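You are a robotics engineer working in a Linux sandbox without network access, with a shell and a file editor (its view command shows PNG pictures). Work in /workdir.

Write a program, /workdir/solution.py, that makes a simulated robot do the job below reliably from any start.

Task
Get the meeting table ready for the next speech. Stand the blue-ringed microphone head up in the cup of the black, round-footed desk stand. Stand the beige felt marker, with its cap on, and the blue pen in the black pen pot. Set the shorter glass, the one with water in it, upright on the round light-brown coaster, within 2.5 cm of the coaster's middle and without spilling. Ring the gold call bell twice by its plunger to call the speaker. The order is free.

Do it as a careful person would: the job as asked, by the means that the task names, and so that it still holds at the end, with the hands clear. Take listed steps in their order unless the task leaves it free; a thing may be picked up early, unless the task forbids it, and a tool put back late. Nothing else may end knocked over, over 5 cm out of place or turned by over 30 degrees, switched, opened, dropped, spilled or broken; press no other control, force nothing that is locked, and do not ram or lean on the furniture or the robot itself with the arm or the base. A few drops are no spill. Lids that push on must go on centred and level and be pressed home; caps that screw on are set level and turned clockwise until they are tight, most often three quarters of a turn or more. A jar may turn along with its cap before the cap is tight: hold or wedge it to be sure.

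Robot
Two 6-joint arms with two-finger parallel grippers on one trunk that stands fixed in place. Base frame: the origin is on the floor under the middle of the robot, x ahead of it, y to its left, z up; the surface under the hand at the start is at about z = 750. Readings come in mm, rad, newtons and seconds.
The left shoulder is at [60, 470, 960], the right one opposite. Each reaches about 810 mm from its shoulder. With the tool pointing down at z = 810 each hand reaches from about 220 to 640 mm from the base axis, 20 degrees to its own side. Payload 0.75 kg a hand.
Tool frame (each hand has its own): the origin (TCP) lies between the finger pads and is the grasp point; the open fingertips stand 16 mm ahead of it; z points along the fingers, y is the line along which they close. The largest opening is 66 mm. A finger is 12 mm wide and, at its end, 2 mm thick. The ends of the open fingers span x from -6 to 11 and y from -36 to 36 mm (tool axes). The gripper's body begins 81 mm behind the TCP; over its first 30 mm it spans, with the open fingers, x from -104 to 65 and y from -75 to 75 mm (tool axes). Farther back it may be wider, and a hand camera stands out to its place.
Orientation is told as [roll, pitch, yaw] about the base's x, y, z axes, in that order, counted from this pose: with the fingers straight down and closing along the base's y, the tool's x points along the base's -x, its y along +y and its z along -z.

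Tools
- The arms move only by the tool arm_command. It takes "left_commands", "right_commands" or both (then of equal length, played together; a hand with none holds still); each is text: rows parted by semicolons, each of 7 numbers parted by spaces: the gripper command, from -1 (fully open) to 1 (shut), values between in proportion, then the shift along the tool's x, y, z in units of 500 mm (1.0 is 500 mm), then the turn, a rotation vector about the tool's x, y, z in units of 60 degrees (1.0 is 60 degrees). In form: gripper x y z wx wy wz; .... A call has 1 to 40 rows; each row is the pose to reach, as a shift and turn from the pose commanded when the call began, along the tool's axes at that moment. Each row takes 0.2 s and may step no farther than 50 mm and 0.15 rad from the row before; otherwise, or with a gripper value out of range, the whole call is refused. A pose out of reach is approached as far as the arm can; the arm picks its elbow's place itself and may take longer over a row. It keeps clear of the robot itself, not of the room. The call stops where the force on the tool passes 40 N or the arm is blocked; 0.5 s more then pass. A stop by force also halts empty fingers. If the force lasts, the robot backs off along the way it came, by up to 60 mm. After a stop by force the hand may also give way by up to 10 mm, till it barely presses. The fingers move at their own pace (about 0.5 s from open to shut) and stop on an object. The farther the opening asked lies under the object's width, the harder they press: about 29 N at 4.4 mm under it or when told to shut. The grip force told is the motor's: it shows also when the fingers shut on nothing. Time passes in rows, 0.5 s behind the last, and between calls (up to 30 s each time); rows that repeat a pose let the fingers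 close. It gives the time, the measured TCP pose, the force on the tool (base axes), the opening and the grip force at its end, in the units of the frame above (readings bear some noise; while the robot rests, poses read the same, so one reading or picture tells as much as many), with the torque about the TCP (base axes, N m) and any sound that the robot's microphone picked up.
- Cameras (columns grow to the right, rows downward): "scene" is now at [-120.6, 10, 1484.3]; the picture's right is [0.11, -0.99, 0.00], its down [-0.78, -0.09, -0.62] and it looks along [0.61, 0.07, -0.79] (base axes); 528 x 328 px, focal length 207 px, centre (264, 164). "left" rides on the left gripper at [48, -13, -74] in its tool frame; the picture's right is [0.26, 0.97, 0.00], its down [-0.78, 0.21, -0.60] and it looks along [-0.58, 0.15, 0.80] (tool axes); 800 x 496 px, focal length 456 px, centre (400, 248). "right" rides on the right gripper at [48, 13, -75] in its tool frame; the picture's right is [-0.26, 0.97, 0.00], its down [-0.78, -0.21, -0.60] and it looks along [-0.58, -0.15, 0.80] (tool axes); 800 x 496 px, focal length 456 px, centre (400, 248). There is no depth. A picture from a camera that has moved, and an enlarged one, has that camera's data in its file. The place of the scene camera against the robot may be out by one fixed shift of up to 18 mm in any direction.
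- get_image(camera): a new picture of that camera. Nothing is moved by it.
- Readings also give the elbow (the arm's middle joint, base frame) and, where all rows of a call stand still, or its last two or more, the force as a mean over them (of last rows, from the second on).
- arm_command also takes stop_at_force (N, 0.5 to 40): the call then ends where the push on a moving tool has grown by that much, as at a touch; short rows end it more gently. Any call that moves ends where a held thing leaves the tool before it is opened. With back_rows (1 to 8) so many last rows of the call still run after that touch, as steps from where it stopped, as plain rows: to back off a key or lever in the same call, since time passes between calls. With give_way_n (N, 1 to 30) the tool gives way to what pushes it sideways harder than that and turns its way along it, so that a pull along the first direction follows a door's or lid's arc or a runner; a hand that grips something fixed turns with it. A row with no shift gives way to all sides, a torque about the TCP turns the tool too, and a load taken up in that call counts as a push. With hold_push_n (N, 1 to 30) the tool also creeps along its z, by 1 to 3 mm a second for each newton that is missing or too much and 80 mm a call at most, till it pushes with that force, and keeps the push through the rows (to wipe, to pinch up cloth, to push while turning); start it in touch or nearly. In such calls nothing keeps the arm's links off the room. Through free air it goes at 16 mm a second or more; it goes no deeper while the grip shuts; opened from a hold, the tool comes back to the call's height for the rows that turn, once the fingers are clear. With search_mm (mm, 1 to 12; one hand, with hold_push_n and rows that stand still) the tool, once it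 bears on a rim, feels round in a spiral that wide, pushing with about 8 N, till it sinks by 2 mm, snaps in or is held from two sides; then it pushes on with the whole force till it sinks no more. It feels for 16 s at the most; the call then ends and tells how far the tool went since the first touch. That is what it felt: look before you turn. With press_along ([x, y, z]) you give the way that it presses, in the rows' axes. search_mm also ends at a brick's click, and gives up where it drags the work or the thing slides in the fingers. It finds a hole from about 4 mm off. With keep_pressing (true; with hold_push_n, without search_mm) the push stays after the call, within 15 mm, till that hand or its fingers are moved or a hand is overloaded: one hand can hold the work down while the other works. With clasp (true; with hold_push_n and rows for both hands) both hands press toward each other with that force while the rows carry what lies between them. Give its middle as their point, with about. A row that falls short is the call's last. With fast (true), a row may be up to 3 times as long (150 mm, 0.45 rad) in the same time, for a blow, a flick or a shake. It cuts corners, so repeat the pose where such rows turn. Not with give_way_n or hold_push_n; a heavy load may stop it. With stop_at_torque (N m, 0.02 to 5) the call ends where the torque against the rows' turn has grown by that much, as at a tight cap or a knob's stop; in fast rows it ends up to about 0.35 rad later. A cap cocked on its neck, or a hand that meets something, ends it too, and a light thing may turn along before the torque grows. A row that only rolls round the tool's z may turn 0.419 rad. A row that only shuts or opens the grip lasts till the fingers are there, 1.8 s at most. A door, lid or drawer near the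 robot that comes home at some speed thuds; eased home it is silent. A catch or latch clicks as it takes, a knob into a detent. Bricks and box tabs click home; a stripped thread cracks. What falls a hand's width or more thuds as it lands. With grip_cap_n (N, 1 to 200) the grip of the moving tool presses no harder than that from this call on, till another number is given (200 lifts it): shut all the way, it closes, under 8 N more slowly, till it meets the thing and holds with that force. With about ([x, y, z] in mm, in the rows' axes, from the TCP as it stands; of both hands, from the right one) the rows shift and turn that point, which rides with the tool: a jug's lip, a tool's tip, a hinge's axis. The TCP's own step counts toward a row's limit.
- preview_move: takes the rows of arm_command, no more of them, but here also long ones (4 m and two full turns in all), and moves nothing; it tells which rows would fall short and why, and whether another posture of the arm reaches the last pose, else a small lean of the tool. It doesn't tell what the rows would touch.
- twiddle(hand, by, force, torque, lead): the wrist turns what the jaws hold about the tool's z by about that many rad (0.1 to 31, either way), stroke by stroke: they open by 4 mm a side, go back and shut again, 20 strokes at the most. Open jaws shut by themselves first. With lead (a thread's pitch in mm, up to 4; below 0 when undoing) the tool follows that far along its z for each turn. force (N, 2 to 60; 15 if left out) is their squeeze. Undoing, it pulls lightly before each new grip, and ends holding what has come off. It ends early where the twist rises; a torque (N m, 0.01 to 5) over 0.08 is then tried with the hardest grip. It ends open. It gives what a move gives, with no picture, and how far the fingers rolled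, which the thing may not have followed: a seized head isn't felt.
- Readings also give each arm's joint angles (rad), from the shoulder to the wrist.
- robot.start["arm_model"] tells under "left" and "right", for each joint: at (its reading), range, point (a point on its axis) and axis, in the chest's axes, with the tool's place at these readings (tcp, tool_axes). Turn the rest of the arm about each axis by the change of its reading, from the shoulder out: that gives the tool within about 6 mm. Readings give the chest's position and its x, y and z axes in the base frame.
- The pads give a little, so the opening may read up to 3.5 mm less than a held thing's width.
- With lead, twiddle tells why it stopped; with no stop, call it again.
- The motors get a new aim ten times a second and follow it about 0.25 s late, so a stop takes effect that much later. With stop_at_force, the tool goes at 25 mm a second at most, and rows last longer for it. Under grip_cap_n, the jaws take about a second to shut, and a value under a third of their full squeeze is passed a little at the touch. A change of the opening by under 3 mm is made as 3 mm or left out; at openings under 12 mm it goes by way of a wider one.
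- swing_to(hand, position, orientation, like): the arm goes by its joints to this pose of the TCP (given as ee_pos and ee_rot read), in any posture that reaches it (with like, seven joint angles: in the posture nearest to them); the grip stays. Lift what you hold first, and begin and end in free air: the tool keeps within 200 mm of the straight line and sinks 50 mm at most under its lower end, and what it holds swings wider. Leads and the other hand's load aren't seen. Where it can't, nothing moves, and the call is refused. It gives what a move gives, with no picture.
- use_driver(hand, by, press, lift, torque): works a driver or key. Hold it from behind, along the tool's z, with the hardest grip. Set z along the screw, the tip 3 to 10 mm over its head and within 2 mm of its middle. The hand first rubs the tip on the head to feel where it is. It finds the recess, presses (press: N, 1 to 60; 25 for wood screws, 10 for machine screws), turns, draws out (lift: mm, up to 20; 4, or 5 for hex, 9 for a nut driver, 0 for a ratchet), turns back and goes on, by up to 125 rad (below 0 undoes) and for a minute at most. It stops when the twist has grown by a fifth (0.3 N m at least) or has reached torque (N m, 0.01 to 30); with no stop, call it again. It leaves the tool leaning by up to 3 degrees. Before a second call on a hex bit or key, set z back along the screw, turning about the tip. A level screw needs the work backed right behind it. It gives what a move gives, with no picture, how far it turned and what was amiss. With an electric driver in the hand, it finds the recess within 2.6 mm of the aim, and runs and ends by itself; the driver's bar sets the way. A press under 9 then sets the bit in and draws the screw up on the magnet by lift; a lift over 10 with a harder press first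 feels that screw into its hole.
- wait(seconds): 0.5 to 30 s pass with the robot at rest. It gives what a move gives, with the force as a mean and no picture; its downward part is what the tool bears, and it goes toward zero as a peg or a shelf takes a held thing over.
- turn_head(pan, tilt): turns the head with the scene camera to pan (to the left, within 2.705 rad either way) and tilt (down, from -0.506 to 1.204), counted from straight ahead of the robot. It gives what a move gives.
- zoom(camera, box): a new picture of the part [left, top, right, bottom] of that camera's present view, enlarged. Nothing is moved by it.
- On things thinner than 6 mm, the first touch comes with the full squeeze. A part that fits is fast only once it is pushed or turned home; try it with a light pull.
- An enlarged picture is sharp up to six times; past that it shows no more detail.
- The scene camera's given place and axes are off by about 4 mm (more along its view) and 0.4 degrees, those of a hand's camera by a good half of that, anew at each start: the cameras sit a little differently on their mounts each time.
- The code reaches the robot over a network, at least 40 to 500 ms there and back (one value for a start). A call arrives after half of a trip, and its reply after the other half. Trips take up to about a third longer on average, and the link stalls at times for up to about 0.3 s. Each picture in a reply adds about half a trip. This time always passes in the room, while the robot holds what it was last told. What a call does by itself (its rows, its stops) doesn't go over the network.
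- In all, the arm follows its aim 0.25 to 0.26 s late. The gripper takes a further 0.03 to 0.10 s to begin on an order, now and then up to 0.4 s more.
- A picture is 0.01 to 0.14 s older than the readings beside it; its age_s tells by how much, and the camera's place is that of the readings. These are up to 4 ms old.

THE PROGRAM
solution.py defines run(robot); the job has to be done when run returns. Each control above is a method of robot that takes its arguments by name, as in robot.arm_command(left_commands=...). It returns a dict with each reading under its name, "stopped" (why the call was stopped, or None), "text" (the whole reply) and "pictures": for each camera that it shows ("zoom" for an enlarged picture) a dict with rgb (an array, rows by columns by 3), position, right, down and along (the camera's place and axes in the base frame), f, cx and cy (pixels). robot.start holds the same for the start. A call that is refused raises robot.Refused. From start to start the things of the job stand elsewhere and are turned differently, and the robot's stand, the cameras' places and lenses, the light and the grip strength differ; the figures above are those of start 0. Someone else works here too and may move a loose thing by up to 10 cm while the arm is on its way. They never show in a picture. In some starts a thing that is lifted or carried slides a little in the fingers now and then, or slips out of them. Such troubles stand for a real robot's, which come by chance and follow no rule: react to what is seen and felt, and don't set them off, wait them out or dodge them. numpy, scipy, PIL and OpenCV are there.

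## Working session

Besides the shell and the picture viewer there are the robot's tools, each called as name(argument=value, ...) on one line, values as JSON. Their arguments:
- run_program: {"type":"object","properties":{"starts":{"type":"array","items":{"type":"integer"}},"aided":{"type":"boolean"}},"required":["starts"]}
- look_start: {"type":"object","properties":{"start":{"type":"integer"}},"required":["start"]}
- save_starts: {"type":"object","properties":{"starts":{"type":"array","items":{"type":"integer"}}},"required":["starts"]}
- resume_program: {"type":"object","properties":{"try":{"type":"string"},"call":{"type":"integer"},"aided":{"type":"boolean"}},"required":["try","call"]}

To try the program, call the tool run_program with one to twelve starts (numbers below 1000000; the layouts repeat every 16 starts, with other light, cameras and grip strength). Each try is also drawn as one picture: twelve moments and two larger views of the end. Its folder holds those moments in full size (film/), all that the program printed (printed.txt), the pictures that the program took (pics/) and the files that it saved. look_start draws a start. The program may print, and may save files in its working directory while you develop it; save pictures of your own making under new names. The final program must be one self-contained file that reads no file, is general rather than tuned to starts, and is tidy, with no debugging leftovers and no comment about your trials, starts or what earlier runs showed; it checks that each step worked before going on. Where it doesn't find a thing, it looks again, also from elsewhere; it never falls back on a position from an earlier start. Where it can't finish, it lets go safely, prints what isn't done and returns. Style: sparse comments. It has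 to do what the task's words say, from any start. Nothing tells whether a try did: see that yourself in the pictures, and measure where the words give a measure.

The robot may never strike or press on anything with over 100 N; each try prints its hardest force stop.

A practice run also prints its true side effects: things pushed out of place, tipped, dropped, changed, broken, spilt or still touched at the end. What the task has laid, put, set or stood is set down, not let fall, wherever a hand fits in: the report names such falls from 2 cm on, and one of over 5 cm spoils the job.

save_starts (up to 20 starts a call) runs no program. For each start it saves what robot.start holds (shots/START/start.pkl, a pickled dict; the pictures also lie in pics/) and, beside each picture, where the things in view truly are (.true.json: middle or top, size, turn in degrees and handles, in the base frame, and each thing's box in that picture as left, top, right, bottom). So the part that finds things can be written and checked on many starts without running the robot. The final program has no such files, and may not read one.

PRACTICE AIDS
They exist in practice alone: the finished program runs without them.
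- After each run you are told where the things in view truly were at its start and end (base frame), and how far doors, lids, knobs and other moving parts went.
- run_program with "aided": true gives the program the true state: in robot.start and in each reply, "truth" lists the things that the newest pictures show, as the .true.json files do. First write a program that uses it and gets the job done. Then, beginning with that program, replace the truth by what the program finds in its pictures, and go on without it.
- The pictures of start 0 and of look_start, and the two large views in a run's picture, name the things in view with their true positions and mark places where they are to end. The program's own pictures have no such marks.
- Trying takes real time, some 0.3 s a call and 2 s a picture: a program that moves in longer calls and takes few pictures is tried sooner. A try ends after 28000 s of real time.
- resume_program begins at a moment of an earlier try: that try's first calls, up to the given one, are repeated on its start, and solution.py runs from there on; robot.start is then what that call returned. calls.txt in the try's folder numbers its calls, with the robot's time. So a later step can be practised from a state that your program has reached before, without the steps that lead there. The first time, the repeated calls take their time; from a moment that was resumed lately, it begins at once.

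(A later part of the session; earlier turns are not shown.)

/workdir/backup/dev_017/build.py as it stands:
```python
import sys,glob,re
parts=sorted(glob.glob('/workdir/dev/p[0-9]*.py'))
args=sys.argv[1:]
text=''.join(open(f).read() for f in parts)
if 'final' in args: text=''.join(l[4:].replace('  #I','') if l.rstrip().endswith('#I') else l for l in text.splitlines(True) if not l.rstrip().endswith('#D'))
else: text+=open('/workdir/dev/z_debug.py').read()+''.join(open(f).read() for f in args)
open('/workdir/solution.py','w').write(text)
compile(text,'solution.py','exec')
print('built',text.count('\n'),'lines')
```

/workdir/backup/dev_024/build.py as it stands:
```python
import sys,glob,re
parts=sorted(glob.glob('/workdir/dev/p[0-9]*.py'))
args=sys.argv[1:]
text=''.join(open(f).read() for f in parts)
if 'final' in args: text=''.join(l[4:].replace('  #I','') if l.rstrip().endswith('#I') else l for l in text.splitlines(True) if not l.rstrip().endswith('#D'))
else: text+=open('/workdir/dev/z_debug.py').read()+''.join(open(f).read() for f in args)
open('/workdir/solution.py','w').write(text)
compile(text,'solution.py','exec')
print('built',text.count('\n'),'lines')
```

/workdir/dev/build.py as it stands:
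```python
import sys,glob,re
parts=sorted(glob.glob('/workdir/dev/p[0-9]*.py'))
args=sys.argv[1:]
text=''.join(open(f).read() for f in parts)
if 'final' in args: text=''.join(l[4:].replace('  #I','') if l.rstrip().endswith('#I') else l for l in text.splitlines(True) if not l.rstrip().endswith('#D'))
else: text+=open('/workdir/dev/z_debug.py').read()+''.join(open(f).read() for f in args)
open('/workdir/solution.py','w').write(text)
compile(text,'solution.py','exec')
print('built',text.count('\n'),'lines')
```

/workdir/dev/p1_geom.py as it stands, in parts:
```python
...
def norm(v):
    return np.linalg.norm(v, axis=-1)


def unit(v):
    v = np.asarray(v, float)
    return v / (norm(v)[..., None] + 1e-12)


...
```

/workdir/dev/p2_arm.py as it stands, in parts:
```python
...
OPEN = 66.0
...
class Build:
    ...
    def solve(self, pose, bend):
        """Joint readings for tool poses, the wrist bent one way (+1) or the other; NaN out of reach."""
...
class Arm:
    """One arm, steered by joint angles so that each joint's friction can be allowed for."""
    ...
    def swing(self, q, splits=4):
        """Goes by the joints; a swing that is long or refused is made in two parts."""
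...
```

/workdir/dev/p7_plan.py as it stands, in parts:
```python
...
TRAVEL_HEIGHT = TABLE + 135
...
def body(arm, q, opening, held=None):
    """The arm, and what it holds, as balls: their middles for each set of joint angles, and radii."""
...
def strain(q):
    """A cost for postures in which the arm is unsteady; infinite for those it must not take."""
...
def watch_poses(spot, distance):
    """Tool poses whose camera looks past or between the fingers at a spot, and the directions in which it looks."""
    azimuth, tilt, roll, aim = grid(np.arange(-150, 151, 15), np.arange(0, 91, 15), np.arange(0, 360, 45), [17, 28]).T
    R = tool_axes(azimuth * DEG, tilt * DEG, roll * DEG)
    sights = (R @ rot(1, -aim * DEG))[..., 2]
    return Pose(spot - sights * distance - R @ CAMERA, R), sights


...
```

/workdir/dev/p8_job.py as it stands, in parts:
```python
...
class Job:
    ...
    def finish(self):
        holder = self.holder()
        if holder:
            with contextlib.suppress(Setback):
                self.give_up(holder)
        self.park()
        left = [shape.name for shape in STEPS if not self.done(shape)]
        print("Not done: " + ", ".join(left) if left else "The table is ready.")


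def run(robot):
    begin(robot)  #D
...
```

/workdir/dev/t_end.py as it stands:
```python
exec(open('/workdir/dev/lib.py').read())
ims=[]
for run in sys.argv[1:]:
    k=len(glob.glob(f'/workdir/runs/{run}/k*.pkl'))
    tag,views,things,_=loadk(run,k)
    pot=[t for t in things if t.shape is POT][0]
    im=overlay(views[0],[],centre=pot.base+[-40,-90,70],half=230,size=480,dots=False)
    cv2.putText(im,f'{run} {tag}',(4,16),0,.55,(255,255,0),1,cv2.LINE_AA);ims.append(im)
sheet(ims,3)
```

run_program(starts=[46,58,59,60,61,62,63,64,65,67,68,69])

```text
start 46: the program ran to its end; ended at 630 s after 347 calls; force stops 0; side effects: none; picture: runs/027_start46/film.png
truly, at the start (base frame, mm): blue-ringed microphone middle [349.0, -296.0, 770.0], turned 91.0 degrees; cup of the desk stand top [550.0, -280.0, 770.0], turned 0.0 degrees; felt marker middle [511.0, 143.0, 758.0], turned -79.0 degrees; pen middle [463.0, -176.0, 755.0], turned 5.0 degrees; water glass middle [485.0, -85.0, 810.0], turned -92.0 degrees; coaster middle [361.0, 24.0, 753.0], turned 132.0 degrees; bell plunger middle [650.0, -150.0, 809.0], slid to -0.0 (shut 0.0, open 6.0); mobile phone middle [355.0, 158.0, 755.0], turned 3.0 degrees; phone stopwatch key middle [416.0, 161.0, 761.0], slid to -0.0 (shut 0.0, open 1.0); marker cap middle [454.0, 133.0, 760.0], turned -79.0 degrees; pen pot middle [530.0, 20.0, 799.0], turned 0.0 degrees; microphone desk stand middle [550.0, -280.0, 797.0], turned 0.0 degrees; blue microphone's battery cap middle [240.0, -310.0, 764.0], turned 91.0 degrees; call bell middle [650.0, -150.0, 773.0], turned 0.0 degrees; wooden gavel middle [646.0, 80.0, 786.0], turned 0.0 degrees; sound block middle [720.0, 78.0, 764.0], turned 0.0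 degrees
truly, at the end (base frame, mm): blue-ringed microphone middle [551.0, -280.0, 898.0], turned 117.0 degrees; cup of the desk stand top [550.0, -280.0, 770.0], turned 0.0 degrees; felt marker middle [531.0, 41.0, 816.0], turned 81.0 degrees; pen pot top [530.0, 20.0, 754.0], turned 0.0 degrees; pen middle [553.0, 8.0, 824.0], turned 152.0 degrees; water glass middle [362.0, 22.0, 816.0], turned -94.0 degrees; coaster middle [361.0, 24.0, 753.0], turned 132.0 degrees; mobile phone middle [355.0, 158.0, 755.0], turned 3.0 degrees; microphone desk stand middle [550.0, -280.0, 798.0], turned 0.0 degrees
truly, parts that move: bell plunger slides from 0 (shut) to 6 (open) mm: -0 at the start, -0 to 5.2 on the way, -0 at the end; phone stopwatch key slides from 0 (shut) to 1 (open) mm: -0 at the start, -0 to -0 on the way, -0 at the end; blue microphone switch slides from 0 (shut) to 10 (open) mm: -0 at the start, -0 to -0 on the way, -0 at the end; speech length dial turns from 0 (shut) to 180 (open) degrees: 0 at the start, 0 to 0 on the way, 0 at the end
The table is ready.

start 58: the program ran to its end; ended at 667 s after 329 calls; force stops 0; side effects: none; picture: runs/027_start58/film.png
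truly, at the start (base frame, mm): blue-ringed microphone middle [349.0, -246.0, 770.0], turned 91.0 degrees; cup of the desk stand top [550.0, -230.0, 770.0], turned 0.0 degrees; felt marker middle [511.0, 193.0, 758.0], turned -79.0 degrees; pen pot top [530.0, 70.0, 754.0], turned 0.0 degrees; pen middle [501.0, -66.0, 755.0], turned -116.0 degrees; water glass middle [342.0, -108.0, 810.0], turned 125.0 degrees; coaster middle [329.0, 50.0, 753.0], turned -144.0 degrees; bell plunger middle [650.0, -100.0, 809.0], slid to -0.0 (shut 0.0, open 6.0); blue microphone switch middle [347.0, -257.0, 789.0], slid to -0.0 (shut 0.0, open 10.0); mobile phone middle [355.0, 208.0, 755.0], turned 3.0 degrees; blue microphone's battery cap middle [240.0, -260.0, 764.0], turned 91.0 degrees; phone stopwatch key middle [416.0, 211.0, 761.0], slid to -0.0 (shut 0.0, open 1.0); marker cap middle [454.0, 183.0, 760.0], turned -79.0 degrees; pen pot middle [530.0, 70.0, 799.0], turned 0.0 degrees; microphone desk stand middle [550.0, -230.0, 797.0], turned 0.0 degrees
truly, at the end (base frame, mm): blue-ringed microphone middle [551.0, -230.0, 898.0], turned 117.0 degrees; cup of the desk stand top [550.0, -230.0, 770.0], turned 0.0 degrees; felt marker middle [522.0, 91.0, 817.0], turned 108.0 degrees; pen pot top [531.0, 70.0, 754.0], turned 0.0 degrees; pen middle [532.0, 44.0, 823.0], turned -88.0 degrees; water glass middle [328.0, 51.0, 816.0], turned 124.0 degrees; coaster middle [329.0, 50.0, 753.0], turned -144.0 degrees; mobile phone middle [355.0, 208.0, 755.0], turned 3.0 degrees; marker cap middle [517.0, 101.0, 873.0], turned 108.0 degrees; agenda middle [420.0, -750.0, 750.0], its own corners [[322.0, -833.0, 751.0], [531.0, -815.0, 750.0], [518.0, -667.0, 750.0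], [309.0, -685.0, 750.0]], 100% lying open
truly, parts that move: bell plunger slides from 0 (shut) to 6 (open) mm: -0 at the start, -0 to 6 on the way, -0 at the end; blue microphone switch slides from 0 (shut) to 10 (open) mm: -0 at the start, -0 to -0 on the way, -0 at the end; phone stopwatch key slides from 0 (shut) to 1 (open) mm: -0 at the start, -0 to -0 on the way, -0 at the end
The table is ready.

start 59: the program ran to its end; ended at 565 s after 343 calls; force stops 0; side effects: none; picture: runs/027_start59/film.png
truly, at the start (base frame, mm): blue-ringed microphone middle [349.0, -296.0, 770.0], turned 91.0 degrees; cup of the desk stand top [550.0, -280.0, 770.0], turned 0.0 degrees; felt marker middle [511.0, 143.0, 758.0], turned -79.0 degrees; pen pot top [530.0, 20.0, 754.0], turned 0.0 degrees; pen middle [564.0, -134.0, 755.0], turned -102.0 degrees; water glass middle [311.0, -84.0, 810.0], turned -16.0 degrees; coaster middle [344.0, 35.0, 753.0], turned 158.0 degrees; bell plunger middle [650.0, -150.0, 809.0], slid to -0.0 (shut 0.0, open 6.0); mobile phone middle [355.0, 158.0, 755.0], turned 3.0 degrees; phone stopwatch key middle [416.0, 161.0, 761.0], slid to -0.0 (shut 0.0, open 1.0); marker cap middle [454.0, 133.0, 760.0], turned -79.0 degrees; pen pot middle [530.0, 20.0, 799.0], turned 0.0 degrees; blue microphone switch middle [347.0, -307.0, 789.0], slid to -0.0 (shut 0.0, open 10.0); blue microphone's battery cap middle [240.0, -310.0, 764.0], turned 91.0 degrees; microphone desk stand middle [550.0, -280.0, 797.0], turned 0.0 degrees; wooden gavel middle [646.0, 80.0, 786.0], turned 0.0 degrees
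truly, at the end (base frame, mm): blue-ringed microphone middle [551.0, -280.0, 898.0], turned 116.0 degrees; cup of the desk stand top [550.0, -280.0, 770.0], turned 0.0 degrees; felt marker middle [531.0, 41.0, 816.0], turned 79.0 degrees; pen pot top [530.0, 20.0, 754.0], turned 0.0 degrees; pen middle [532.0, -6.0, 823.0], turned -90.0 degrees; water glass middle [345.0, 34.0, 816.0], turned -17.0 degrees; coaster middle [344.0, 35.0, 753.0], turned 158.0 degrees; bell plunger middle [650.0, -150.0, 809.0], slid to -0.0 (shut 0.0, open 6.0); mobile phone middle [355.0, 158.0, 755.0], turned 3.0 degrees; microphone desk stand middle [550.0, -280.0, 798.0], turned 0.0 degrees
truly, parts that move: bell plunger slides from 0 (shut) to 6 (open) mm: -0 at the start, -0 to 6 on the way, -0 at the end; phone stopwatch key slides from 0 (shut) to 1 (open) mm: -0 at the start, -0 to -0 on the way, -0 at the end; blue microphone switch slides from 0 (shut) to 10 (open) mm: -0 at the start, -0 to -0 on the way, -0 at the end; speech length dial turns from 0 (shut) to 180 (open) degrees: 0 at the start, 0 to 0 on the way, 0 at the end
The table is ready.

start 60: the program ran to its end; ended at 572 s after 312 calls; force stops 0; side effects: none; picture: runs/027_start60/film.png
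truly, at the start (base frame, mm): blue-ringed microphone middle [349.0, -246.0, 770.0], turned 91.0 degrees; cup of the desk stand top [550.0, -230.0, 770.0], turned 0.0 degrees; felt marker middle [511.0, 193.0, 758.0], turned -79.0 degrees; pen pot top [530.0, 70.0, 754.0], turned 0.0 degrees; pen middle [531.0, -98.0, 755.0], turned -138.0 degrees; water glass middle [340.0, -66.0, 810.0], turned 162.0 degrees; coaster middle [415.0, 61.0, 753.0], turned 92.0 degrees; bell plunger middle [650.0, -100.0, 809.0], slid to -0.0 (shut 0.0, open 6.0); blue microphone switch middle [347.0, -257.0, 789.0], slid to -0.0 (shut 0.0, open 10.0); blue microphone's battery cap middle [240.0, -260.0, 764.0], turned 91.0 degrees; mobile phone middle [355.0, 208.0, 755.0], turned 3.0 degrees; phone stopwatch key middle [416.0, 211.0, 761.0], slid to -0.0 (shut 0.0, open 1.0); marker cap middle [454.0, 183.0, 760.0], turned -79.0 degrees; pen pot middle [530.0, 70.0, 799.0], turned 0.0 degrees; microphone desk stand middle [550.0, -230.0, 797.0], turned 0.0 degrees
truly, at the end (base frame, mm): blue-ringed microphone middle [552.0, -230.0, 898.0], turned 117.0 degrees; cup of the desk stand top [550.0, -230.0, 770.0], turned 0.0 degrees; pen middle [554.0, 57.0, 823.0], turned -38.0 degrees; water glass middle [415.0, 63.0, 816.0], turned 154.0 degrees; coaster middle [415.0, 61.0, 753.0], turned 92.0 degrees; mobile phone middle [355.0, 208.0, 755.0], turned 3.0 degrees; marker cap middle [513.0, 101.0, 873.0], turned 106.0 degrees; agenda middle [420.0, -750.0, 750.0], its own corners [[322.0, -833.0, 751.0], [531.0, -815.0, 750.0], [518.0, -667.0, 750.0], [309.0, -685.0, 750.0]], 100% lying open
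truly, parts that move: bell plunger slides from 0 (shut) to 6 (open) mm: -0 at the start, -0 to 6 on the way, -0 at the end; blue microphone switch slides from 0 (shut) to 10 (open) mm: -0 at the start, -0 to -0 on the way, -0 at the end; phone stopwatch key slides from 0 (shut) to 1 (open) mm: -0 at the start, -0 to -0 on the way, -0 at the end
The table is ready.

start 61: the program ran to its end; ended at 630 s after 331 calls; force stops 0; side effects: none; picture: runs/027_start61/film.png
truly, at the start (base frame, mm): blue-ringed microphone middle [349.0, -246.0, 770.0], turned 91.0 degrees; cup of the desk stand top [550.0, -230.0, 770.0], turned 0.0 degrees; felt marker middle [511.0, 193.0, 758.0], turned -79.0 degrees; pen pot top [530.0, 70.0, 754.0], turned 0.0 degrees; pen middle [508.0, -10.0, 755.0], turned -3.0 degrees; water glass middle [422.0, -150.0, 810.0], turned -1.0 degrees; coaster middle [361.0, 16.0, 753.0], turned -172.0 degrees; bell plunger middle [650.0, -100.0, 809.0], slid to -0.0 (shut 0.0, open 6.0); blue microphone's battery cap middle [240.0, -260.0, 764.0], turned 91.0 degrees; microphone desk stand middle [550.0, -230.0, 797.0], turned 0.0 degrees; mobile phone middle [355.0, 208.0, 755.0], turned 3.0 degrees; phone stopwatch key middle [416.0, 211.0, 761.0], slid to -0.0 (shut 0.0, open 1.0); marker cap middle [454.0, 183.0, 760.0], turned -79.0 degrees; pen pot middle [530.0, 70.0, 799.0], turned 0.0 degrees; call bell middle [650.0, -100.0, 773.0], turned 0.0 degrees
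truly, at the end (base frame, mm): blue-ringed microphone middle [552.0, -231.0, 898.0], turned 92.0 degrees; cup of the desk stand top [550.0, -230.0, 770.0], turned 0.0 degrees; felt marker middle [519.0, 89.0, 816.0], turned 105.0 degrees; pen pot top [530.0, 70.0, 754.0], turned 0.0 degrees; pen middle [545.0, 47.0, 824.0], turned 122.0 degrees; water glass middle [362.0, 19.0, 816.0], turned -1.0 degrees; coaster middle [361.0, 16.0, 753.0], turned -172.0 degrees; mobile phone middle [355.0, 208.0, 755.0], turned 3.0 degrees; marker cap middle [513.0, 100.0, 873.0], turned 105.0 degrees; agenda middle [420.0, -750.0, 750.0], its own corners [[322.0, -833.0, 751.0], [531.0, -815.0, 750.0], [518.0, -667.0, 750.0], [309.0, -685.0, 750.0]], 100% lying open
truly, parts that move: bell plunger slides from 0 (shut) to 6 (open) mm: -0 at the start, -0 to 6 on the way, -0 at the end; phone stopwatch key slides from 0 (shut) to 1 (open) mm: -0 at the start, -0 to -0 on the way, -0 at the end; blue microphone switch slides from 0 (shut) to 10 (open) mm: -0 at the start, -0 to -0 on the way, -0 at the end; speech length dial turns from 0 (shut) to 180 (open) degrees: 0 at the start, 0 to 0 on the way, 0 at the end; start and stop key slides from 0 (shut) to 2 (open) mm: -0 at the start, -0 to -0 on the way, -0 at the end
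The table is ready.

start 62: the program ran to its end; ended at 608 s after 334 calls; force stops 0; side effects: none; picture: runs/027_start62/film.png
truly, at the start (base frame, mm): blue-ringed microphone middle [349.0, -296.0, 770.0], turned 91.0 degrees; cup of the desk stand top [550.0, -280.0, 770.0], turned 0.0 degrees; felt marker middle [511.0, 143.0, 758.0], turned -79.0 degrees; pen pot top [530.0, 20.0, 754.0], turned 0.0 degrees; pen middle [463.0, -176.0, 755.0], turned 5.0 degrees; water glass middle [485.0, -85.0, 810.0], turned -92.0 degrees; coaster middle [361.0, 24.0, 753.0], turned 132.0 degrees; bell plunger middle [650.0, -150.0, 809.0], slid to -0.0 (shut 0.0, open 6.0); mobile phone middle [355.0, 158.0, 755.0], turned 3.0 degrees; phone stopwatch key middle [416.0, 161.0, 761.0], slid to -0.0 (shut 0.0, open 1.0); marker cap middle [454.0, 133.0, 760.0], turned -79.0 degrees; pen pot middle [530.0, 20.0, 799.0], turned 0.0 degrees; blue microphone switch middle [347.0, -307.0, 789.0], slid to -0.0 (shut 0.0, open 10.0); blue microphone's battery cap middle [240.0, -310.0, 764.0], turned 91.0 degrees; microphone desk stand middle [550.0, -280.0, 797.0], turned 0.0 degrees; wooden gavel middle [646.0, 80.0, 786.0], turned 0.0 degrees
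truly, at the end (base frame, mm): blue-ringed microphone middle [552.0, -280.0, 898.0], turned 118.0 degrees; cup of the desk stand top [550.0, -280.0, 770.0], turned 0.0 degrees; felt marker middle [530.0, 41.0, 816.0], turned 78.0 degrees; pen pot top [530.0, 20.0, 754.0], turned 0.0 degrees; pen middle [553.0, 7.0, 824.0], turned 146.0 degrees; water glass middle [359.0, 23.0, 816.0], turned -92.0 degrees; coaster middle [361.0, 24.0, 753.0], turned 132.0 degrees; bell plunger middle [650.0, -150.0, 809.0], slid to -0.0 (shut 0.0, open 6.0); mobile phone middle [355.0, 158.0, 755.0], turned 3.0 degrees; microphone desk stand middle [550.0, -280.0, 797.0], turned 0.0 degrees
truly, parts that move: bell plunger slides from 0 (shut) to 6 (open) mm: -0 at the start, -0 to 6 on the way, -0 at the end; phone stopwatch key slides from 0 (shut) to 1 (open) mm: -0 at the start, -0 to -0 on the way, -0 at the end; blue microphone switch slides from 0 (shut) to 10 (open) mm: -0 at the start, -0 to -0 on the way, -0 at the end; speech length dial turns from 0 (shut) to 180 (open) degrees: 0 at the start, 0 to 0 on the way, 0 at the end
The table is ready.

start 63: the program ran to its end; ended at 566 s after 317 calls; force stops 0; side effects: none; picture: runs/027_start63/film.png
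truly, at the start (base frame, mm): blue-ringed microphone middle [349.0, -246.0, 770.0], turned 91.0 degrees; cup of the desk stand top [550.0, -230.0, 770.0], turned 0.0 degrees; felt marker middle [511.0, 193.0, 758.0], turned -79.0 degrees; pen middle [487.0, -87.0, 755.0], turned 114.0 degrees; water glass middle [369.0, -72.0, 810.0], turned 42.0 degrees; coaster middle [375.0, 90.0, 753.0], turned 90.0 degrees; bell plunger middle [650.0, -100.0, 809.0], slid to -0.0 (shut 0.0, open 6.0); blue microphone switch middle [347.0, -257.0, 789.0], slid to -0.0 (shut 0.0, open 10.0); mobile phone middle [355.0, 208.0, 755.0], turned 3.0 degrees; phone stopwatch key middle [416.0, 211.0, 761.0], slid to -0.0 (shut 0.0, open 1.0); marker cap middle [454.0, 183.0, 760.0], turned -79.0 degrees; blue microphone's battery cap middle [240.0, -260.0, 764.0], turned 91.0 degrees; pen pot middle [530.0, 70.0, 799.0], turned 0.0 degrees; microphone desk stand middle [550.0, -230.0, 797.0], turned 0.0 degrees; call bell middle [650.0, -100.0, 773.0], turned 0.0 degrees; wooden gavel middle [646.0, 130.0, 786.0], turned 0.0 degrees
truly, at the end (base frame, mm): blue-ringed microphone middle [552.0, -230.0, 898.0], turned 116.0 degrees; cup of the desk stand top [550.0, -230.0, 770.0], turned 0.0 degrees; pen pot top [530.0, 70.0, 754.0], turned 0.0 degrees; pen middle [551.0, 85.0, 824.0], turned -151.0 degrees; water glass middle [376.0, 89.0, 816.0], turned 42.0 degrees; coaster middle [375.0, 89.0, 753.0], turned 90.0 degrees; bell plunger middle [650.0, -100.0, 809.0], slid to -0.0 (shut 0.0, open 6.0); mobile phone middle [355.0, 208.0, 755.0], turned 3.0 degrees; agenda middle [420.0, -750.0, 750.0], its own corners [[322.0, -833.0, 751.0], [531.0, -815.0, 750.0], [518.0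, -667.0, 750.0], [309.0, -685.0, 750.0]], 100% lying open
truly, parts that move: bell plunger slides from 0 (shut) to 6 (open) mm: -0 at the start, -0 to -0 on the way, -0 at the end; blue microphone switch slides from 0 (shut) to 10 (open) mm: -0 at the start, -0 to -0 on the way, -0 at the end; phone stopwatch key slides from 0 (shut) to 1 (open) mm: -0 at the start, -0 to -0 on the way, -0 at the end
The table is ready.

start 64: the program ran to its end; ended at 671 s after 350 calls; force stops 0; side effects: none; picture: runs/027_start64/film.png
truly, at the start (base frame, mm): blue-ringed microphone middle [349.0, -246.0, 770.0], turned 91.0 degrees; cup of the desk stand top [550.0, -230.0, 770.0], turned 0.0 degrees; felt marker middle [511.0, 193.0, 758.0], turned -79.0 degrees; pen pot top [530.0, 70.0, 754.0], turned 0.0 degrees; pen middle [490.0, -121.0, 755.0], turned 177.0 degrees; water glass middle [348.0, -73.0, 810.0], turned 121.0 degrees; coaster middle [392.0, 102.0, 753.0], turned 3.0 degrees; bell plunger middle [650.0, -100.0, 809.0], slid to -0.0 (shut 0.0, open 6.0); blue microphone switch middle [347.0, -257.0, 789.0], slid to -0.0 (shut 0.0, open 10.0); mobile phone middle [355.0, 208.0, 755.0], turned 3.0 degrees; phone stopwatch key middle [416.0, 211.0, 761.0], slid to -0.0 (shut 0.0, open 1.0); marker cap middle [454.0, 183.0, 760.0], turned -79.0 degrees; pen pot middle [530.0, 70.0, 799.0], turned 0.0 degrees; blue microphone's battery cap middle [240.0, -260.0, 764.0], turned 91.0 degrees; microphone desk stand middle [550.0, -230.0, 797.0], turned 0.0 degrees; call bell middle [650.0, -100.0, 773.0], turned 0.0 degrees
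truly, at the end (base frame, mm): blue-ringed microphone middle [551.0, -230.0, 898.0], turned 117.0 degrees; cup of the desk stand top [550.0, -230.0, 770.0], turned 0.0 degrees; felt marker middle [519.0, 89.0, 816.0], turned 107.0 degrees; pen pot top [530.0, 70.0, 754.0], turned 0.0 degrees; pen middle [546.0, 46.0, 825.0], turned -73.0 degrees; water glass middle [393.0, 101.0, 816.0], turned 122.0 degrees; coaster middle [392.0, 102.0, 753.0], turned 3.0 degrees; mobile phone middle [355.0, 208.0, 755.0], turned 3.0 degrees; marker cap middle [512.0, 100.0, 873.0], turned 107.0 degrees; agenda middle [420.0, -750.0, 750.0], its own corners [[322.0, -833.0, 751.0], [531.0, -815.0, 750.0], [518.0, -667.0, 750.0], [309.0, -685.0, 750.0]], 100% lying open
truly, parts that move: bell plunger slides from 0 (shut) to 6 (open) mm: -0 at the start, -0 to 6 on the way, -0 at the end; blue microphone switch slides from 0 (shut) to 10 (open) mm: -0 at the start, -0 to -0 on the way, -0 at the end; phone stopwatch key slides from 0 (shut) to 1 (open) mm: -0 at the start, -0 to -0 on the way, -0 at the end; speech length dial turns from 0 (shut) to 180 (open) degrees: 0 at the start, 0 to 0 on the way, 0 at the end
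pen: the pen is not where it was
The table is ready.

start 65: the program ran to its end; ended at 586 s after 330 calls; force stops 0; side effects: none; picture: runs/027_start65/film.png
truly, at the start (base frame, mm): blue-ringed microphone middle [349.0, -246.0, 770.0], turned 91.0 degrees; cup of the desk stand top [550.0, -230.0, 770.0], turned 0.0 degrees; felt marker middle [511.0, 193.0, 758.0], turned -79.0 degrees; pen pot top [530.0, 70.0, 754.0], turned 0.0 degrees; pen middle [528.0, -53.0, 755.0], turned 122.0 degrees; water glass middle [355.0, -117.0, 810.0], turned -134.0 degrees; coaster middle [338.0, 5.0, 753.0], turned 81.0 degrees; bell plunger middle [650.0, -100.0, 809.0], slid to -0.0 (shut 0.0, open 6.0); blue microphone switch middle [347.0, -257.0, 789.0], slid to -0.0 (shut 0.0, open 10.0); pen pot middle [530.0, 70.0, 799.0], turned 0.0 degrees; mobile phone middle [355.0, 208.0, 755.0], turned 3.0 degrees; marker cap middle [454.0, 183.0, 760.0], turned -79.0 degrees; phone stopwatch key middle [416.0, 211.0, 761.0], slid to -0.0 (shut 0.0, open 1.0); blue microphone's battery cap middle [240.0, -260.0, 764.0], turned 91.0 degrees; microphone desk stand middle [550.0, -230.0, 797.0], turned 0.0 degrees; call bell middle [650.0, -100.0, 773.0], turned 0.0 degrees
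truly, at the end (base frame, mm): blue-ringed microphone middle [550.0, -230.0, 898.0], turned 116.0 degrees; cup of the desk stand top [550.0, -230.0, 770.0], turned 0.0 degrees; felt marker middle [550.0, 58.0, 816.0], turned 96.0 degrees; pen pot top [530.0, 70.0, 754.0], turned 0.0 degrees; pen middle [533.0, 74.0, 812.0], turned -129.0 degrees; water glass middle [338.0, 6.0, 816.0], turned -134.0 degrees; coaster middle [338.0, 5.0, 753.0], turned 81.0 degrees; mobile phone middle [355.0, 208.0, 755.0], turned 3.0 degrees; agenda middle [420.0, -750.0, 750.0], its own corners [[322.0, -833.0, 751.0], [531.0, -815.0, 750.0], [518.0, -667.0, 750.0], [309.0, -685.0, 750.0]], 100% lying open; microphone desk stand middle [550.0, -230.0, 798.0], turned 0.0 degrees
truly, parts that move: bell plunger slides from 0 (shut) to 6 (open) mm: -0 at the start, -0 to 6 on the way, -0 at the end; blue microphone switch slides from 0 (shut) to 10 (open) mm: -0 at the start, -0 to -0 on the way, -0 at the end; phone stopwatch key slides from 0 (shut) to 1 (open) mm: -0 at the start, -0 to -0 on the way, -0 at the end
The table is ready.

start 67: the program ran to its end; ended at 777 s after 405 calls; force stops 0; side effects: none; picture: runs/027_start67/film.png
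truly, at the start (base frame, mm): blue-ringed microphone middle [349.0, -296.0, 770.0], turned 91.0 degrees; cup of the desk stand top [550.0, -280.0, 770.0], turned 0.0 degrees; felt marker middle [511.0, 143.0, 758.0], turned -79.0 degrees; pen pot top [530.0, 20.0, 754.0], turned 0.0 degrees; pen middle [546.0, -143.0, 755.0], turned 128.0 degrees; water glass middle [332.0, -81.0, 810.0], turned 88.0 degrees; coaster middle [391.0, 33.0, 753.0], turned -113.0 degrees; bell plunger middle [650.0, -150.0, 809.0], slid to -0.0 (shut 0.0, open 6.0); blue microphone switch middle [347.0, -307.0, 789.0], slid to -0.0 (shut 0.0, open 10.0); mobile phone middle [355.0, 158.0, 755.0], turned 3.0 degrees; phone stopwatch key middle [416.0, 161.0, 761.0], slid to -0.0 (shut 0.0, open 1.0); marker cap middle [454.0, 133.0, 760.0], turned -79.0 degrees; pen pot middle [530.0, 20.0, 799.0], turned 0.0 degrees; blue microphone's battery cap middle [240.0, -310.0, 764.0], turned 91.0 degrees; microphone desk stand middle [550.0, -280.0, 797.0], turned 0.0 degrees; call bell middle [650.0, -150.0, 773.0], turned 0.0 degrees
truly, at the end (base frame, mm): blue-ringed microphone middle [553.0, -280.0, 898.0], turned 119.0 degrees; cup of the desk stand top [550.0, -280.0, 770.0], turned 0.0 degrees; pen middle [551.0, 34.0, 823.0], turned -156.0 degrees; water glass middle [392.0, 33.0, 816.0], turned 93.0 degrees; coaster middle [391.0, 33.0, 753.0], turned -113.0 degrees; bell plunger middle [650.0, -150.0, 809.0], slid to -0.0 (shut 0.0, open 6.0); mobile phone middle [355.0, 158.0, 755.0], turned 3.0 degrees; microphone desk stand middle [550.0, -280.0, 797.0], turned 0.0 degrees
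truly, parts that move: bell plunger slides from 0 (shut) to 6 (open) mm: -0 at the start, -0 to 6 on the way, -0 at the end; blue microphone switch slides from 0 (shut) to 10 (open) mm: -0 at the start, -0 to -0 on the way, -0 at the end; phone stopwatch key slides from 0 (shut) to 1 (open) mm: -0 at the start, -0 to -0 on the way, -0 at the end; speech length dial turns from 0 (shut) to 180 (open) degrees: 0 at the start, 0 to 0 on the way, 0 at the end
pen: the pen is not where it was
marker: the left arm was stopped in row 6 (left hand): the held thing left the tool; the commanded pose is now the measured one
water glass: the glass slid in the fingers
The table is ready.

start 68: the program ran to its end; ended at 530 s after 344 calls; force stops 0; side effects: none; picture: runs/027_start68/film.png
truly, at the start (base frame, mm): blue-ringed microphone middle [349.0, -246.0, 770.0], turned 91.0 degrees; cup of the desk stand top [550.0, -230.0, 770.0], turned 0.0 degrees; felt marker middle [511.0, 193.0, 758.0], turned -79.0 degrees; pen pot top [530.0, 70.0, 754.0], turned 0.0 degrees; pen middle [516.0, -90.0, 755.0], turned -138.0 degrees; water glass middle [391.0, -94.0, 810.0], turned 42.0 degrees; coaster middle [420.0, 66.0, 753.0], turned -3.0 degrees; mobile phone middle [355.0, 208.0, 755.0], turned 3.0 degrees; phone stopwatch key middle [416.0, 211.0, 761.0], slid to -0.0 (shut 0.0, open 1.0); marker cap middle [454.0, 183.0, 760.0], turned -79.0 degrees; blue microphone's battery cap middle [240.0, -260.0, 764.0], turned 91.0 degrees; microphone desk stand middle [550.0, -230.0, 797.0], turned 0.0 degrees; pen pot middle [530.0, 70.0, 799.0], turned 0.0 degrees; call bell middle [650.0, -100.0, 773.0], turned 0.0 degrees; wooden gavel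 middle [646.0, 130.0, 786.0], turned 0.0 degrees
truly, at the end (base frame, mm): blue-ringed microphone middle [550.0, -230.0, 898.0], turned 116.0 degrees; cup of the desk stand top [550.0, -230.0, 770.0], turned 0.0 degrees; water glass middle [420.0, 68.0, 816.0], turned 62.0 degrees; coaster middle [420.0, 66.0, 753.0], turned -3.0 degrees; bell plunger middle [650.0, -100.0, 809.0], slid to -0.0 (shut 0.0, open 6.0); mobile phone middle [355.0, 208.0, 755.0], turned 3.0 degrees; agenda middle [420.0, -750.0, 750.0], its own corners [[322.0, -833.0, 751.0], [531.0, -815.0, 750.0], [518.0, -667.0, 750.0], [309.0, -685.0, 750.0]], 100% lying open
truly, parts that move: phone stopwatch key slides from 0 (shut) to 1 (open) mm: -0 at the start, -0 to -0 on the way, -0 at the end; bell plunger slides from 0 (shut) to 6 (open) mm: -0 at the start, -0 to 5.7 on the way, -0 at the end; blue microphone switch slides from 0 (shut) to 10 (open) mm: -0 at the start, -0 to -0 on the way, -0 at the end
The table is ready.

start 69: the program ran to its end; ended at 603 s after 336 calls; force stops 0; side effects: none; picture: runs/027_start69/film.png
truly, at the start (base frame, mm): blue-ringed microphone middle [349.0, -246.0, 770.0], turned 91.0 degrees; cup of the desk stand top [550.0, -230.0, 770.0], turned 0.0 degrees; felt marker middle [511.0, 193.0, 758.0], turned -79.0 degrees; pen pot top [530.0, 70.0, 754.0], turned 0.0 degrees; pen middle [555.0, -65.0, 755.0], turned 82.0 degrees; water glass middle [343.0, -127.0, 810.0], turned 104.0 degrees; coaster middle [419.0, 34.0, 753.0], turned 90.0 degrees; mobile phone middle [355.0, 208.0, 755.0], turned 3.0 degrees; phone stopwatch key middle [416.0, 211.0, 761.0], slid to -0.0 (shut 0.0, open 1.0);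 marker cap middle [454.0, 183.0, 760.0], turned -79.0 degrees; pen pot middle [530.0, 70.0, 799.0], turned 0.0 degrees; microphone desk stand middle [550.0, -230.0, 797.0], turned 0.0 degrees; blue microphone's battery cap middle [240.0, -260.0, 764.0], turned 91.0 degrees; call bell middle [650.0, -100.0, 773.0], turned 0.0 degrees
truly, at the end (base frame, mm): blue-ringed microphone middle [552.0, -230.0, 898.0], turned 128.0 degrees; cup of the desk stand top [550.0, -230.0, 770.0], turned 0.0 degrees; pen middle [552.0, 84.0, 824.0], turned -157.0 degrees; water glass middle [420.0, 35.0, 816.0], turned 104.0 degrees; coaster middle [419.0, 34.0, 753.0], turned 90.0 degrees; bell plunger middle [650.0, -100.0, 809.0], slid to -0.0 (shut 0.0, open 6.0); blue microphone switch middle [566.0, -247.0, 896.0], slid to -0.0 (shut 0.0, open 10.0); mobile phone middle [355.0, 208.0, 755.0], turned 3.0 degrees; agenda middle [420.0, -750.0, 750.0], its own corners [[322.0, -833.0, 751.0], [531.0, -815.0, 750.0], [518.0, -667.0, 750.0], [309.0, -685.0, 750.0]], 100% lying open
truly, parts that move: phone stopwatch key slides from 0 (shut) to 1 (open) mm: -0 at the start, -0 to -0 on the way, -0 at the end; bell plunger slides from 0 (shut) to 6 (open) mm: -0 at the start, -0 to 6 on the way, -0 at the end; blue microphone switch slides from 0 (shut) to 10 (open) mm: -0 at the start, -0 to -0 on the way, -0 at the end; speech length dial turns from 0 (shut) to 180 (open) degrees: 0 at the start, 0 to 0 on the way, 0 at the end
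The table is ready.
```

```bash
cd /workdir && for s in 46 58 59 60 61 62 63 64 65 67 68 69; do f=runs/027_start$s/out.txt; echo "== $s clicks $(grep -c 'heard: click' $f) thuds $(grep -c thud $f) pen grip: $(grep -E 'gripped ([0-9]|1[0-2])\.' $f | awk '{print $5}' | tr '\n' ' ') held: $(grep 'held pen moved' $f | sed 's/.*moved//; s/scores.*//' | cut -c1-26| tr '\n' ' ') deepest: $(grep press $f | sed 's/.*\[ *[-0-9. ]* \(-[0-9.]*\) *\].*/\1/' | tr '\n' ' ')"; done; python dev/t_end.py 027_start60 027_start63 027_start65 027_start67 027_start68 027_start69
```

```text
== 46 clicks 2 thuds 0 pen grip: 10.9  held:  [ 0.3 -2.4  1.3] 0.104924  deepest: -6.1 -5.1 -6. 
== 58 clicks 2 thuds 0 pen grip: 8.0  held:  [-1.7  2.5  5.1] 0.835624  deepest: -5.9 -6.3 
== 59 clicks 2 thuds 0 pen grip: 8.1  held:  [-3.   3.1  3.7] 1.860698  deepest: -5. -4.5 -6.4 -3.2 -5.2 -5.9 
== 60 clicks 2 thuds 0 pen grip: 7.8  held:  [-3.   1.9  0.4] 1.467425  deepest: -6.4 -6.7 
== 61 clicks 2 thuds 0 pen grip: 11.0  held:  [-1.1 -0.9  0.3] 0.286356  deepest: -5.5 -5.1 -6.2 -4.4 -4.5 -6.6 
== 62 clicks 2 thuds 0 pen grip: 11.0  held:  [ 1.4 -1.5  0.9] 0.712335  deepest: -5.3 -6.5 -4.5 -5.9 
== 63 clicks 2 thuds 0 pen grip: 11.1  held:  [ 5.  -1.1  0.7] 1.285598  [-1.1 -0.1 -2.4] 0.375031  deepest: -5.7 -6.5 
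== 64 clicks 2 thuds 0 pen grip: 7.8  held:  [-1.8 -0.5  0.3] 0.775331  deepest: -5.3 -6.6 -6. 
== 65 clicks 2 thuds 0 pen grip: 8.6  held:  [-1.4  1.9  0.5] 0.810773  deepest: -5.8 -5.8 
== 67 clicks 2 thuds 0 pen grip: 10.9  held:  [ 1.7 -0.6  0.5] 0.808709  deepest: -4.6 -4.6 -6.9 -5.4 -5.1 -7.1 
== 68 clicks 2 thuds 0 pen grip: 7.7  held:  [-0.2  1.5  3.7] 0.759978  deepest: -3.7 -5.7 -2.3 -5.8 
== 69 clicks 2 thuds 0 pen grip: 11.4  held:  [ 3.2 -2.6 -0.5] 1.337114  deepest: -6.2 -5.9 
```

View /workdir/tmp/m.png

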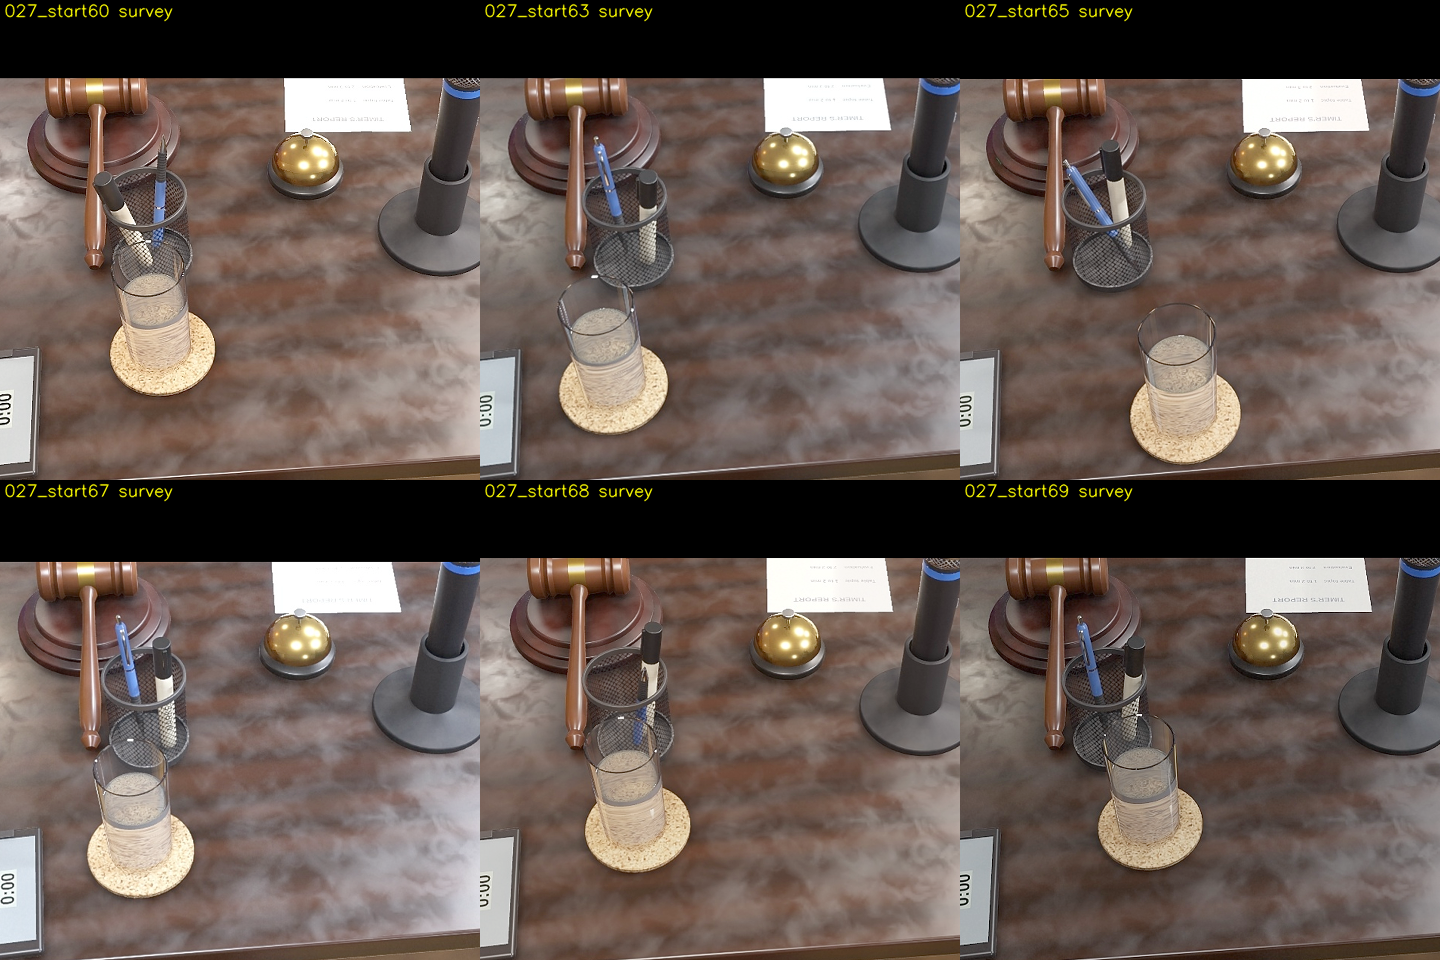

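```bash
cd /workdir && grep -E 'press|plan bell' runs/027_start63/out.txt | cut -c1-140; cat > dev/probe_bell2.py <<'E'


def run(robot):
    left = Arm(robot, 'left')
    print('right', robot.start['right_ee_pos'], robot.start['right_ft_force'])
    spot = np.array([650, -100, 805.])
    shots = 0
    for distance in (300, 240):
        poses, sights = watch_poses(spot, distance)
        q = left.true.solve(poses, 1)
        cost = strain(q) + 10 * norm(sights - unit([0.45, -0.8, -0.5]))
        points, radii = body(left, np.nan_to_num(q), OPEN)
        cost[(points[..., 2] - radii).min(-1) < TRAVEL_HEIGHT] = np.inf
        left.swing(q[np.argmin(cost)])
        r = robot.get_image(camera='left')
        print([{k: v for k, v in t.items() if k != 'box'} for t in r['truth'] if 'plunger' in t['name']])
    print(robot.wait(seconds=0.5)['right_ee_pos'])
E
python dev/build.py dev/probe_bell2.py
```

```text
 138 c57    64s plan bell right 1.35 [  34.   55.   59.  -25.   27. -146.] [ 0.7  0.2 -0.7]
 186 c70    94s press 10 [ 0.8  0.2 -5.7] ['click']
 196 c73   101s press 10 [-0.2 -0.7 -6.5] ['click']
built 1841 lines
```

resume_program(try="027_start63", call=70, aided=true)

```text
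start 63: the program ran to its end; ended at 101 s after 5 calls; force stops 0; side effects: bell plunger is still touched; picture: runs/028_start63/film.png
truly, at the start (base frame, mm): blue-ringed microphone middle [349.0, -246.0, 770.0], turned 91.0 degrees; cup of the desk stand top [550.0, -230.0, 770.0], turned 0.0 degrees; felt marker middle [511.0, 193.0, 758.0], turned -79.0 degrees; pen middle [487.0, -87.0, 755.0], turned 114.0 degrees; water glass middle [369.0, -72.0, 810.0], turned 42.0 degrees; coaster middle [375.0, 90.0, 753.0], turned 90.0 degrees; bell plunger middle [650.0, -100.0, 809.0], slid to -0.0 (shut 0.0, open 6.0); blue microphone switch middle [347.0, -257.0, 789.0], slid to -0.0 (shut 0.0, open 10.0); mobile phone middle [355.0, 208.0, 755.0], turned 3.0 degrees; phone stopwatch key middle [416.0, 211.0, 761.0], slid to -0.0 (shut 0.0, open 1.0); marker cap middle [454.0, 183.0, 760.0], turned -79.0 degrees; blue microphone's battery cap middle [240.0, -260.0, 764.0], turned 91.0 degrees; pen pot middle [530.0, 70.0, 799.0], turned 0.0 degrees; microphone desk stand middle [550.0, -230.0, 797.0], turned 0.0 degrees; call bell middle [650.0, -100.0, 773.0], turned 0.0 degrees; wooden gavel middle [646.0, 130.0, 786.0], turned 0.0 degrees
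truly, at the end (base frame, mm): blue-ringed microphone middle [349.0, -246.0, 770.0], turned 91.0 degrees; cup of the desk stand top [550.0, -230.0, 770.0], turned 0.0 degrees; felt marker middle [511.0, 193.0, 758.0], turned -79.0 degrees; pen middle [487.0, -87.0, 755.0], turned 114.0 degrees; water glass middle [369.0, -72.0, 810.0], turned 42.0 degrees; coaster middle [375.0, 90.0, 753.0], turned 90.0 degrees; bell plunger middle [650.0, -100.0, 803.0], slid to 6.0 (shut 0.0, open 6.0); call bell middle [650.0, -100.0, 773.0], turned 0.0 degrees; microphone desk stand middle [550.0, -230.0, 797.0], turned 0.0 degrees; pen pot middle [530.0, 70.0, 799.0], turned 0.0 degrees; timing report middle [820.0, -165.0, 750.0], its own corners [[920.0, -246.0, 750.0], [930.0, -99.0, 750.0], [720.0, -84.0, 750.0], [710.0, -231.0, 750.0]], 100% lying open; wooden gavel middle [646.0, 130.0, 786.0], turned 0.0 degrees; sound block middle [720.0, 128.0, 764.0], turned 0.0 degrees; marker cap middle [454.0, 183.0, 760.0], turned -79.0 degrees; mobile phone middle [355.0, 208.0, 755.0], turned 3.0 degrees; evaluation form middle [880.0, -390.0, 750.0], its own corners [[802.0, -288.0, 750.0], [810.0, -498.0, 750.0], [958.0, -492.0, 751.0], [950.0, -282.0, 751.0]], 100% lying open
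truly, parts that move: bell plunger slides from 0 (shut) to 6 (open) mm: -0 at the start, -0 to 6 on the way, 6 at the end; blue microphone switch slides from 0 (shut) to 10 (open) mm: -0 at the start, -0 to -0 on the way, -0 at the end; phone stopwatch key slides from 0 (shut) to 1 (open) mm: -0 at the start, -0 to -0 on the way, -0 at the end; speech length dial turns from 0 (shut) to 180 (open) degrees: 0 at the start, 0 to 0 on the way, 0 at the end
right [648.5, -113.5, 814.8] [-0.6, -0.7, 7.6]
[{'name': 'bell plunger', 'centre': [650.0, -100.0, 804.0], 'handles': [[650.0, -100.0, 806.0]], 'moves': 'slides', 'axis': [0.0, 0.0, -1.0], 'now': 5.5, 'shut_open': [0.0, 6.0]}]
[{'name': 'bell plunger', 'centre': [650.0, -100.0, 803.0], 'handles': [[650.0, -100.0, 805.0]], 'moves': 'slides', 'axis': [0.0, 0.0, -1.0], 'now': 5.9, 'shut_open': [0.0, 6.0]}]
[648.5, -113.2, 813.7]
```

```bash
cd /workdir && python - <<'E'
def sub(p,old,new):
    s=open(p).read(); assert s.count(old)==1,(p,old); open(p,'w').write(s.replace(old,new))
sub('dev/p8_job.py','''        print("Not done: " + ", ".join(left) if left else "The table is ready.")
''','''        print("Not done: " + ", ".join(left) if left else "The table is ready.")
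        if self.rings > 2:
            print(f"The bell rang {self.rings} times instead of twice.")
''')
E
cp -r dev backup/dev_029 && python dev/build.py final && awk 'length>120{print FILENAME": "FNR": "length}' solution.py; grep -n -i -E '#D|note\(|keep\(|truth|pickle|open\(|debug|trial|start [0-9]|TODO|import ' solution.py; python -m pyflakes solution.py 2>&1 | head; python - <<'E'
import ast,re,collections
src=open('/workdir/solution.py').read();t=ast.parse(src)
words=collections.Counter(re.findall(r'[A-Za-z_]\w*',src))
names=[n.name for n in ast.walk(t) if isinstance(n,(ast.FunctionDef,ast.ClassDef))]+[x.id for n in t.body if isinstance(n,ast.Assign) for tt in n.targets for x in ast.walk(tt) if isinstance(x,ast.Name)]
print('used once:',[n for n in names if words[n]<2 and not n.startswith('__')])
for f in ast.walk(t):
    if isinstance(f,ast.FunctionDef):
        st={x.id for x in ast.walk(f) if isinstance(x,ast.Name) and isinstance(x.ctx,ast.Store)}|{a.arg for a in f.args.args}
        ld={x.id for x in ast.walk(f) if isinstance(x,ast.Name) and isinstance(x.ctx,ast.Load)}
        if st-ld-{'_','self'}: print(f.name,st-ld-{'_','self'})
E
grep -n '#' solution.py | cut -c1-150; md5sum solution.py
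```

```text
built 1763 lines
6:import contextlib
7:import copy
8:import itertools
9:from dataclasses import dataclass
11:import cv2
12:import numpy as np
13:from scipy import ndimage, optimize, spatial
14:from scipy.spatial.transform import Rotation
python3.13: No module named pyflakes
used once: ['run']
learn {'row'}
25:# ---------------------------------------------------------------- geometry
106:# -------------------------------------------------------------------- arms
114:# How far each joint trails its command as it rises and as it falls,
115:# unloaded and for each N m that it bears.
119:# Likely errors of an arm: joint readings, place and tilt of its foot, link lengths, camera mount.
323:# ----------------------------------------------------------------- cameras
551:# --------------------------------------------------------- the robot's body
585:# -------------------------------------------------------------- the things
595:    profile: list  # (place on the axis, radius) of the outside
596:    sides: list  # stretches of the profile whose outline shows
597:    rings: list  # circles that show as edges: (place, radius, how)
598:    colours: list  # (from, to, colour)
599:    lies: tuple = None  # when lying: height of the axis at 0, and its rise
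602:    hollow: tuple = (0, 0)  # floor and radius of its inside
681:# ------------------------------------------------------------------ seeing
969:# ---------------------------------------------------------------- planning
1215:# ----------------------------------------------------------------- the job
1217:# Postures as x, y, z, azimuth, tilt, roll: out of the scene camera's way, and for calibrating.
1264:    # Moving about
1333:    # Looking
1362:            # Once seen in the pot, a pen may be hidden there: it counts as inside till it shows elsewhere.
1445:    # Planning
1498:    # Handling
1541:            # So thin a thing is only gripped below its middle if the fingertips touch the table.
2c420d4fd271dc0efbe8b1eff3f10944  solution.py
```

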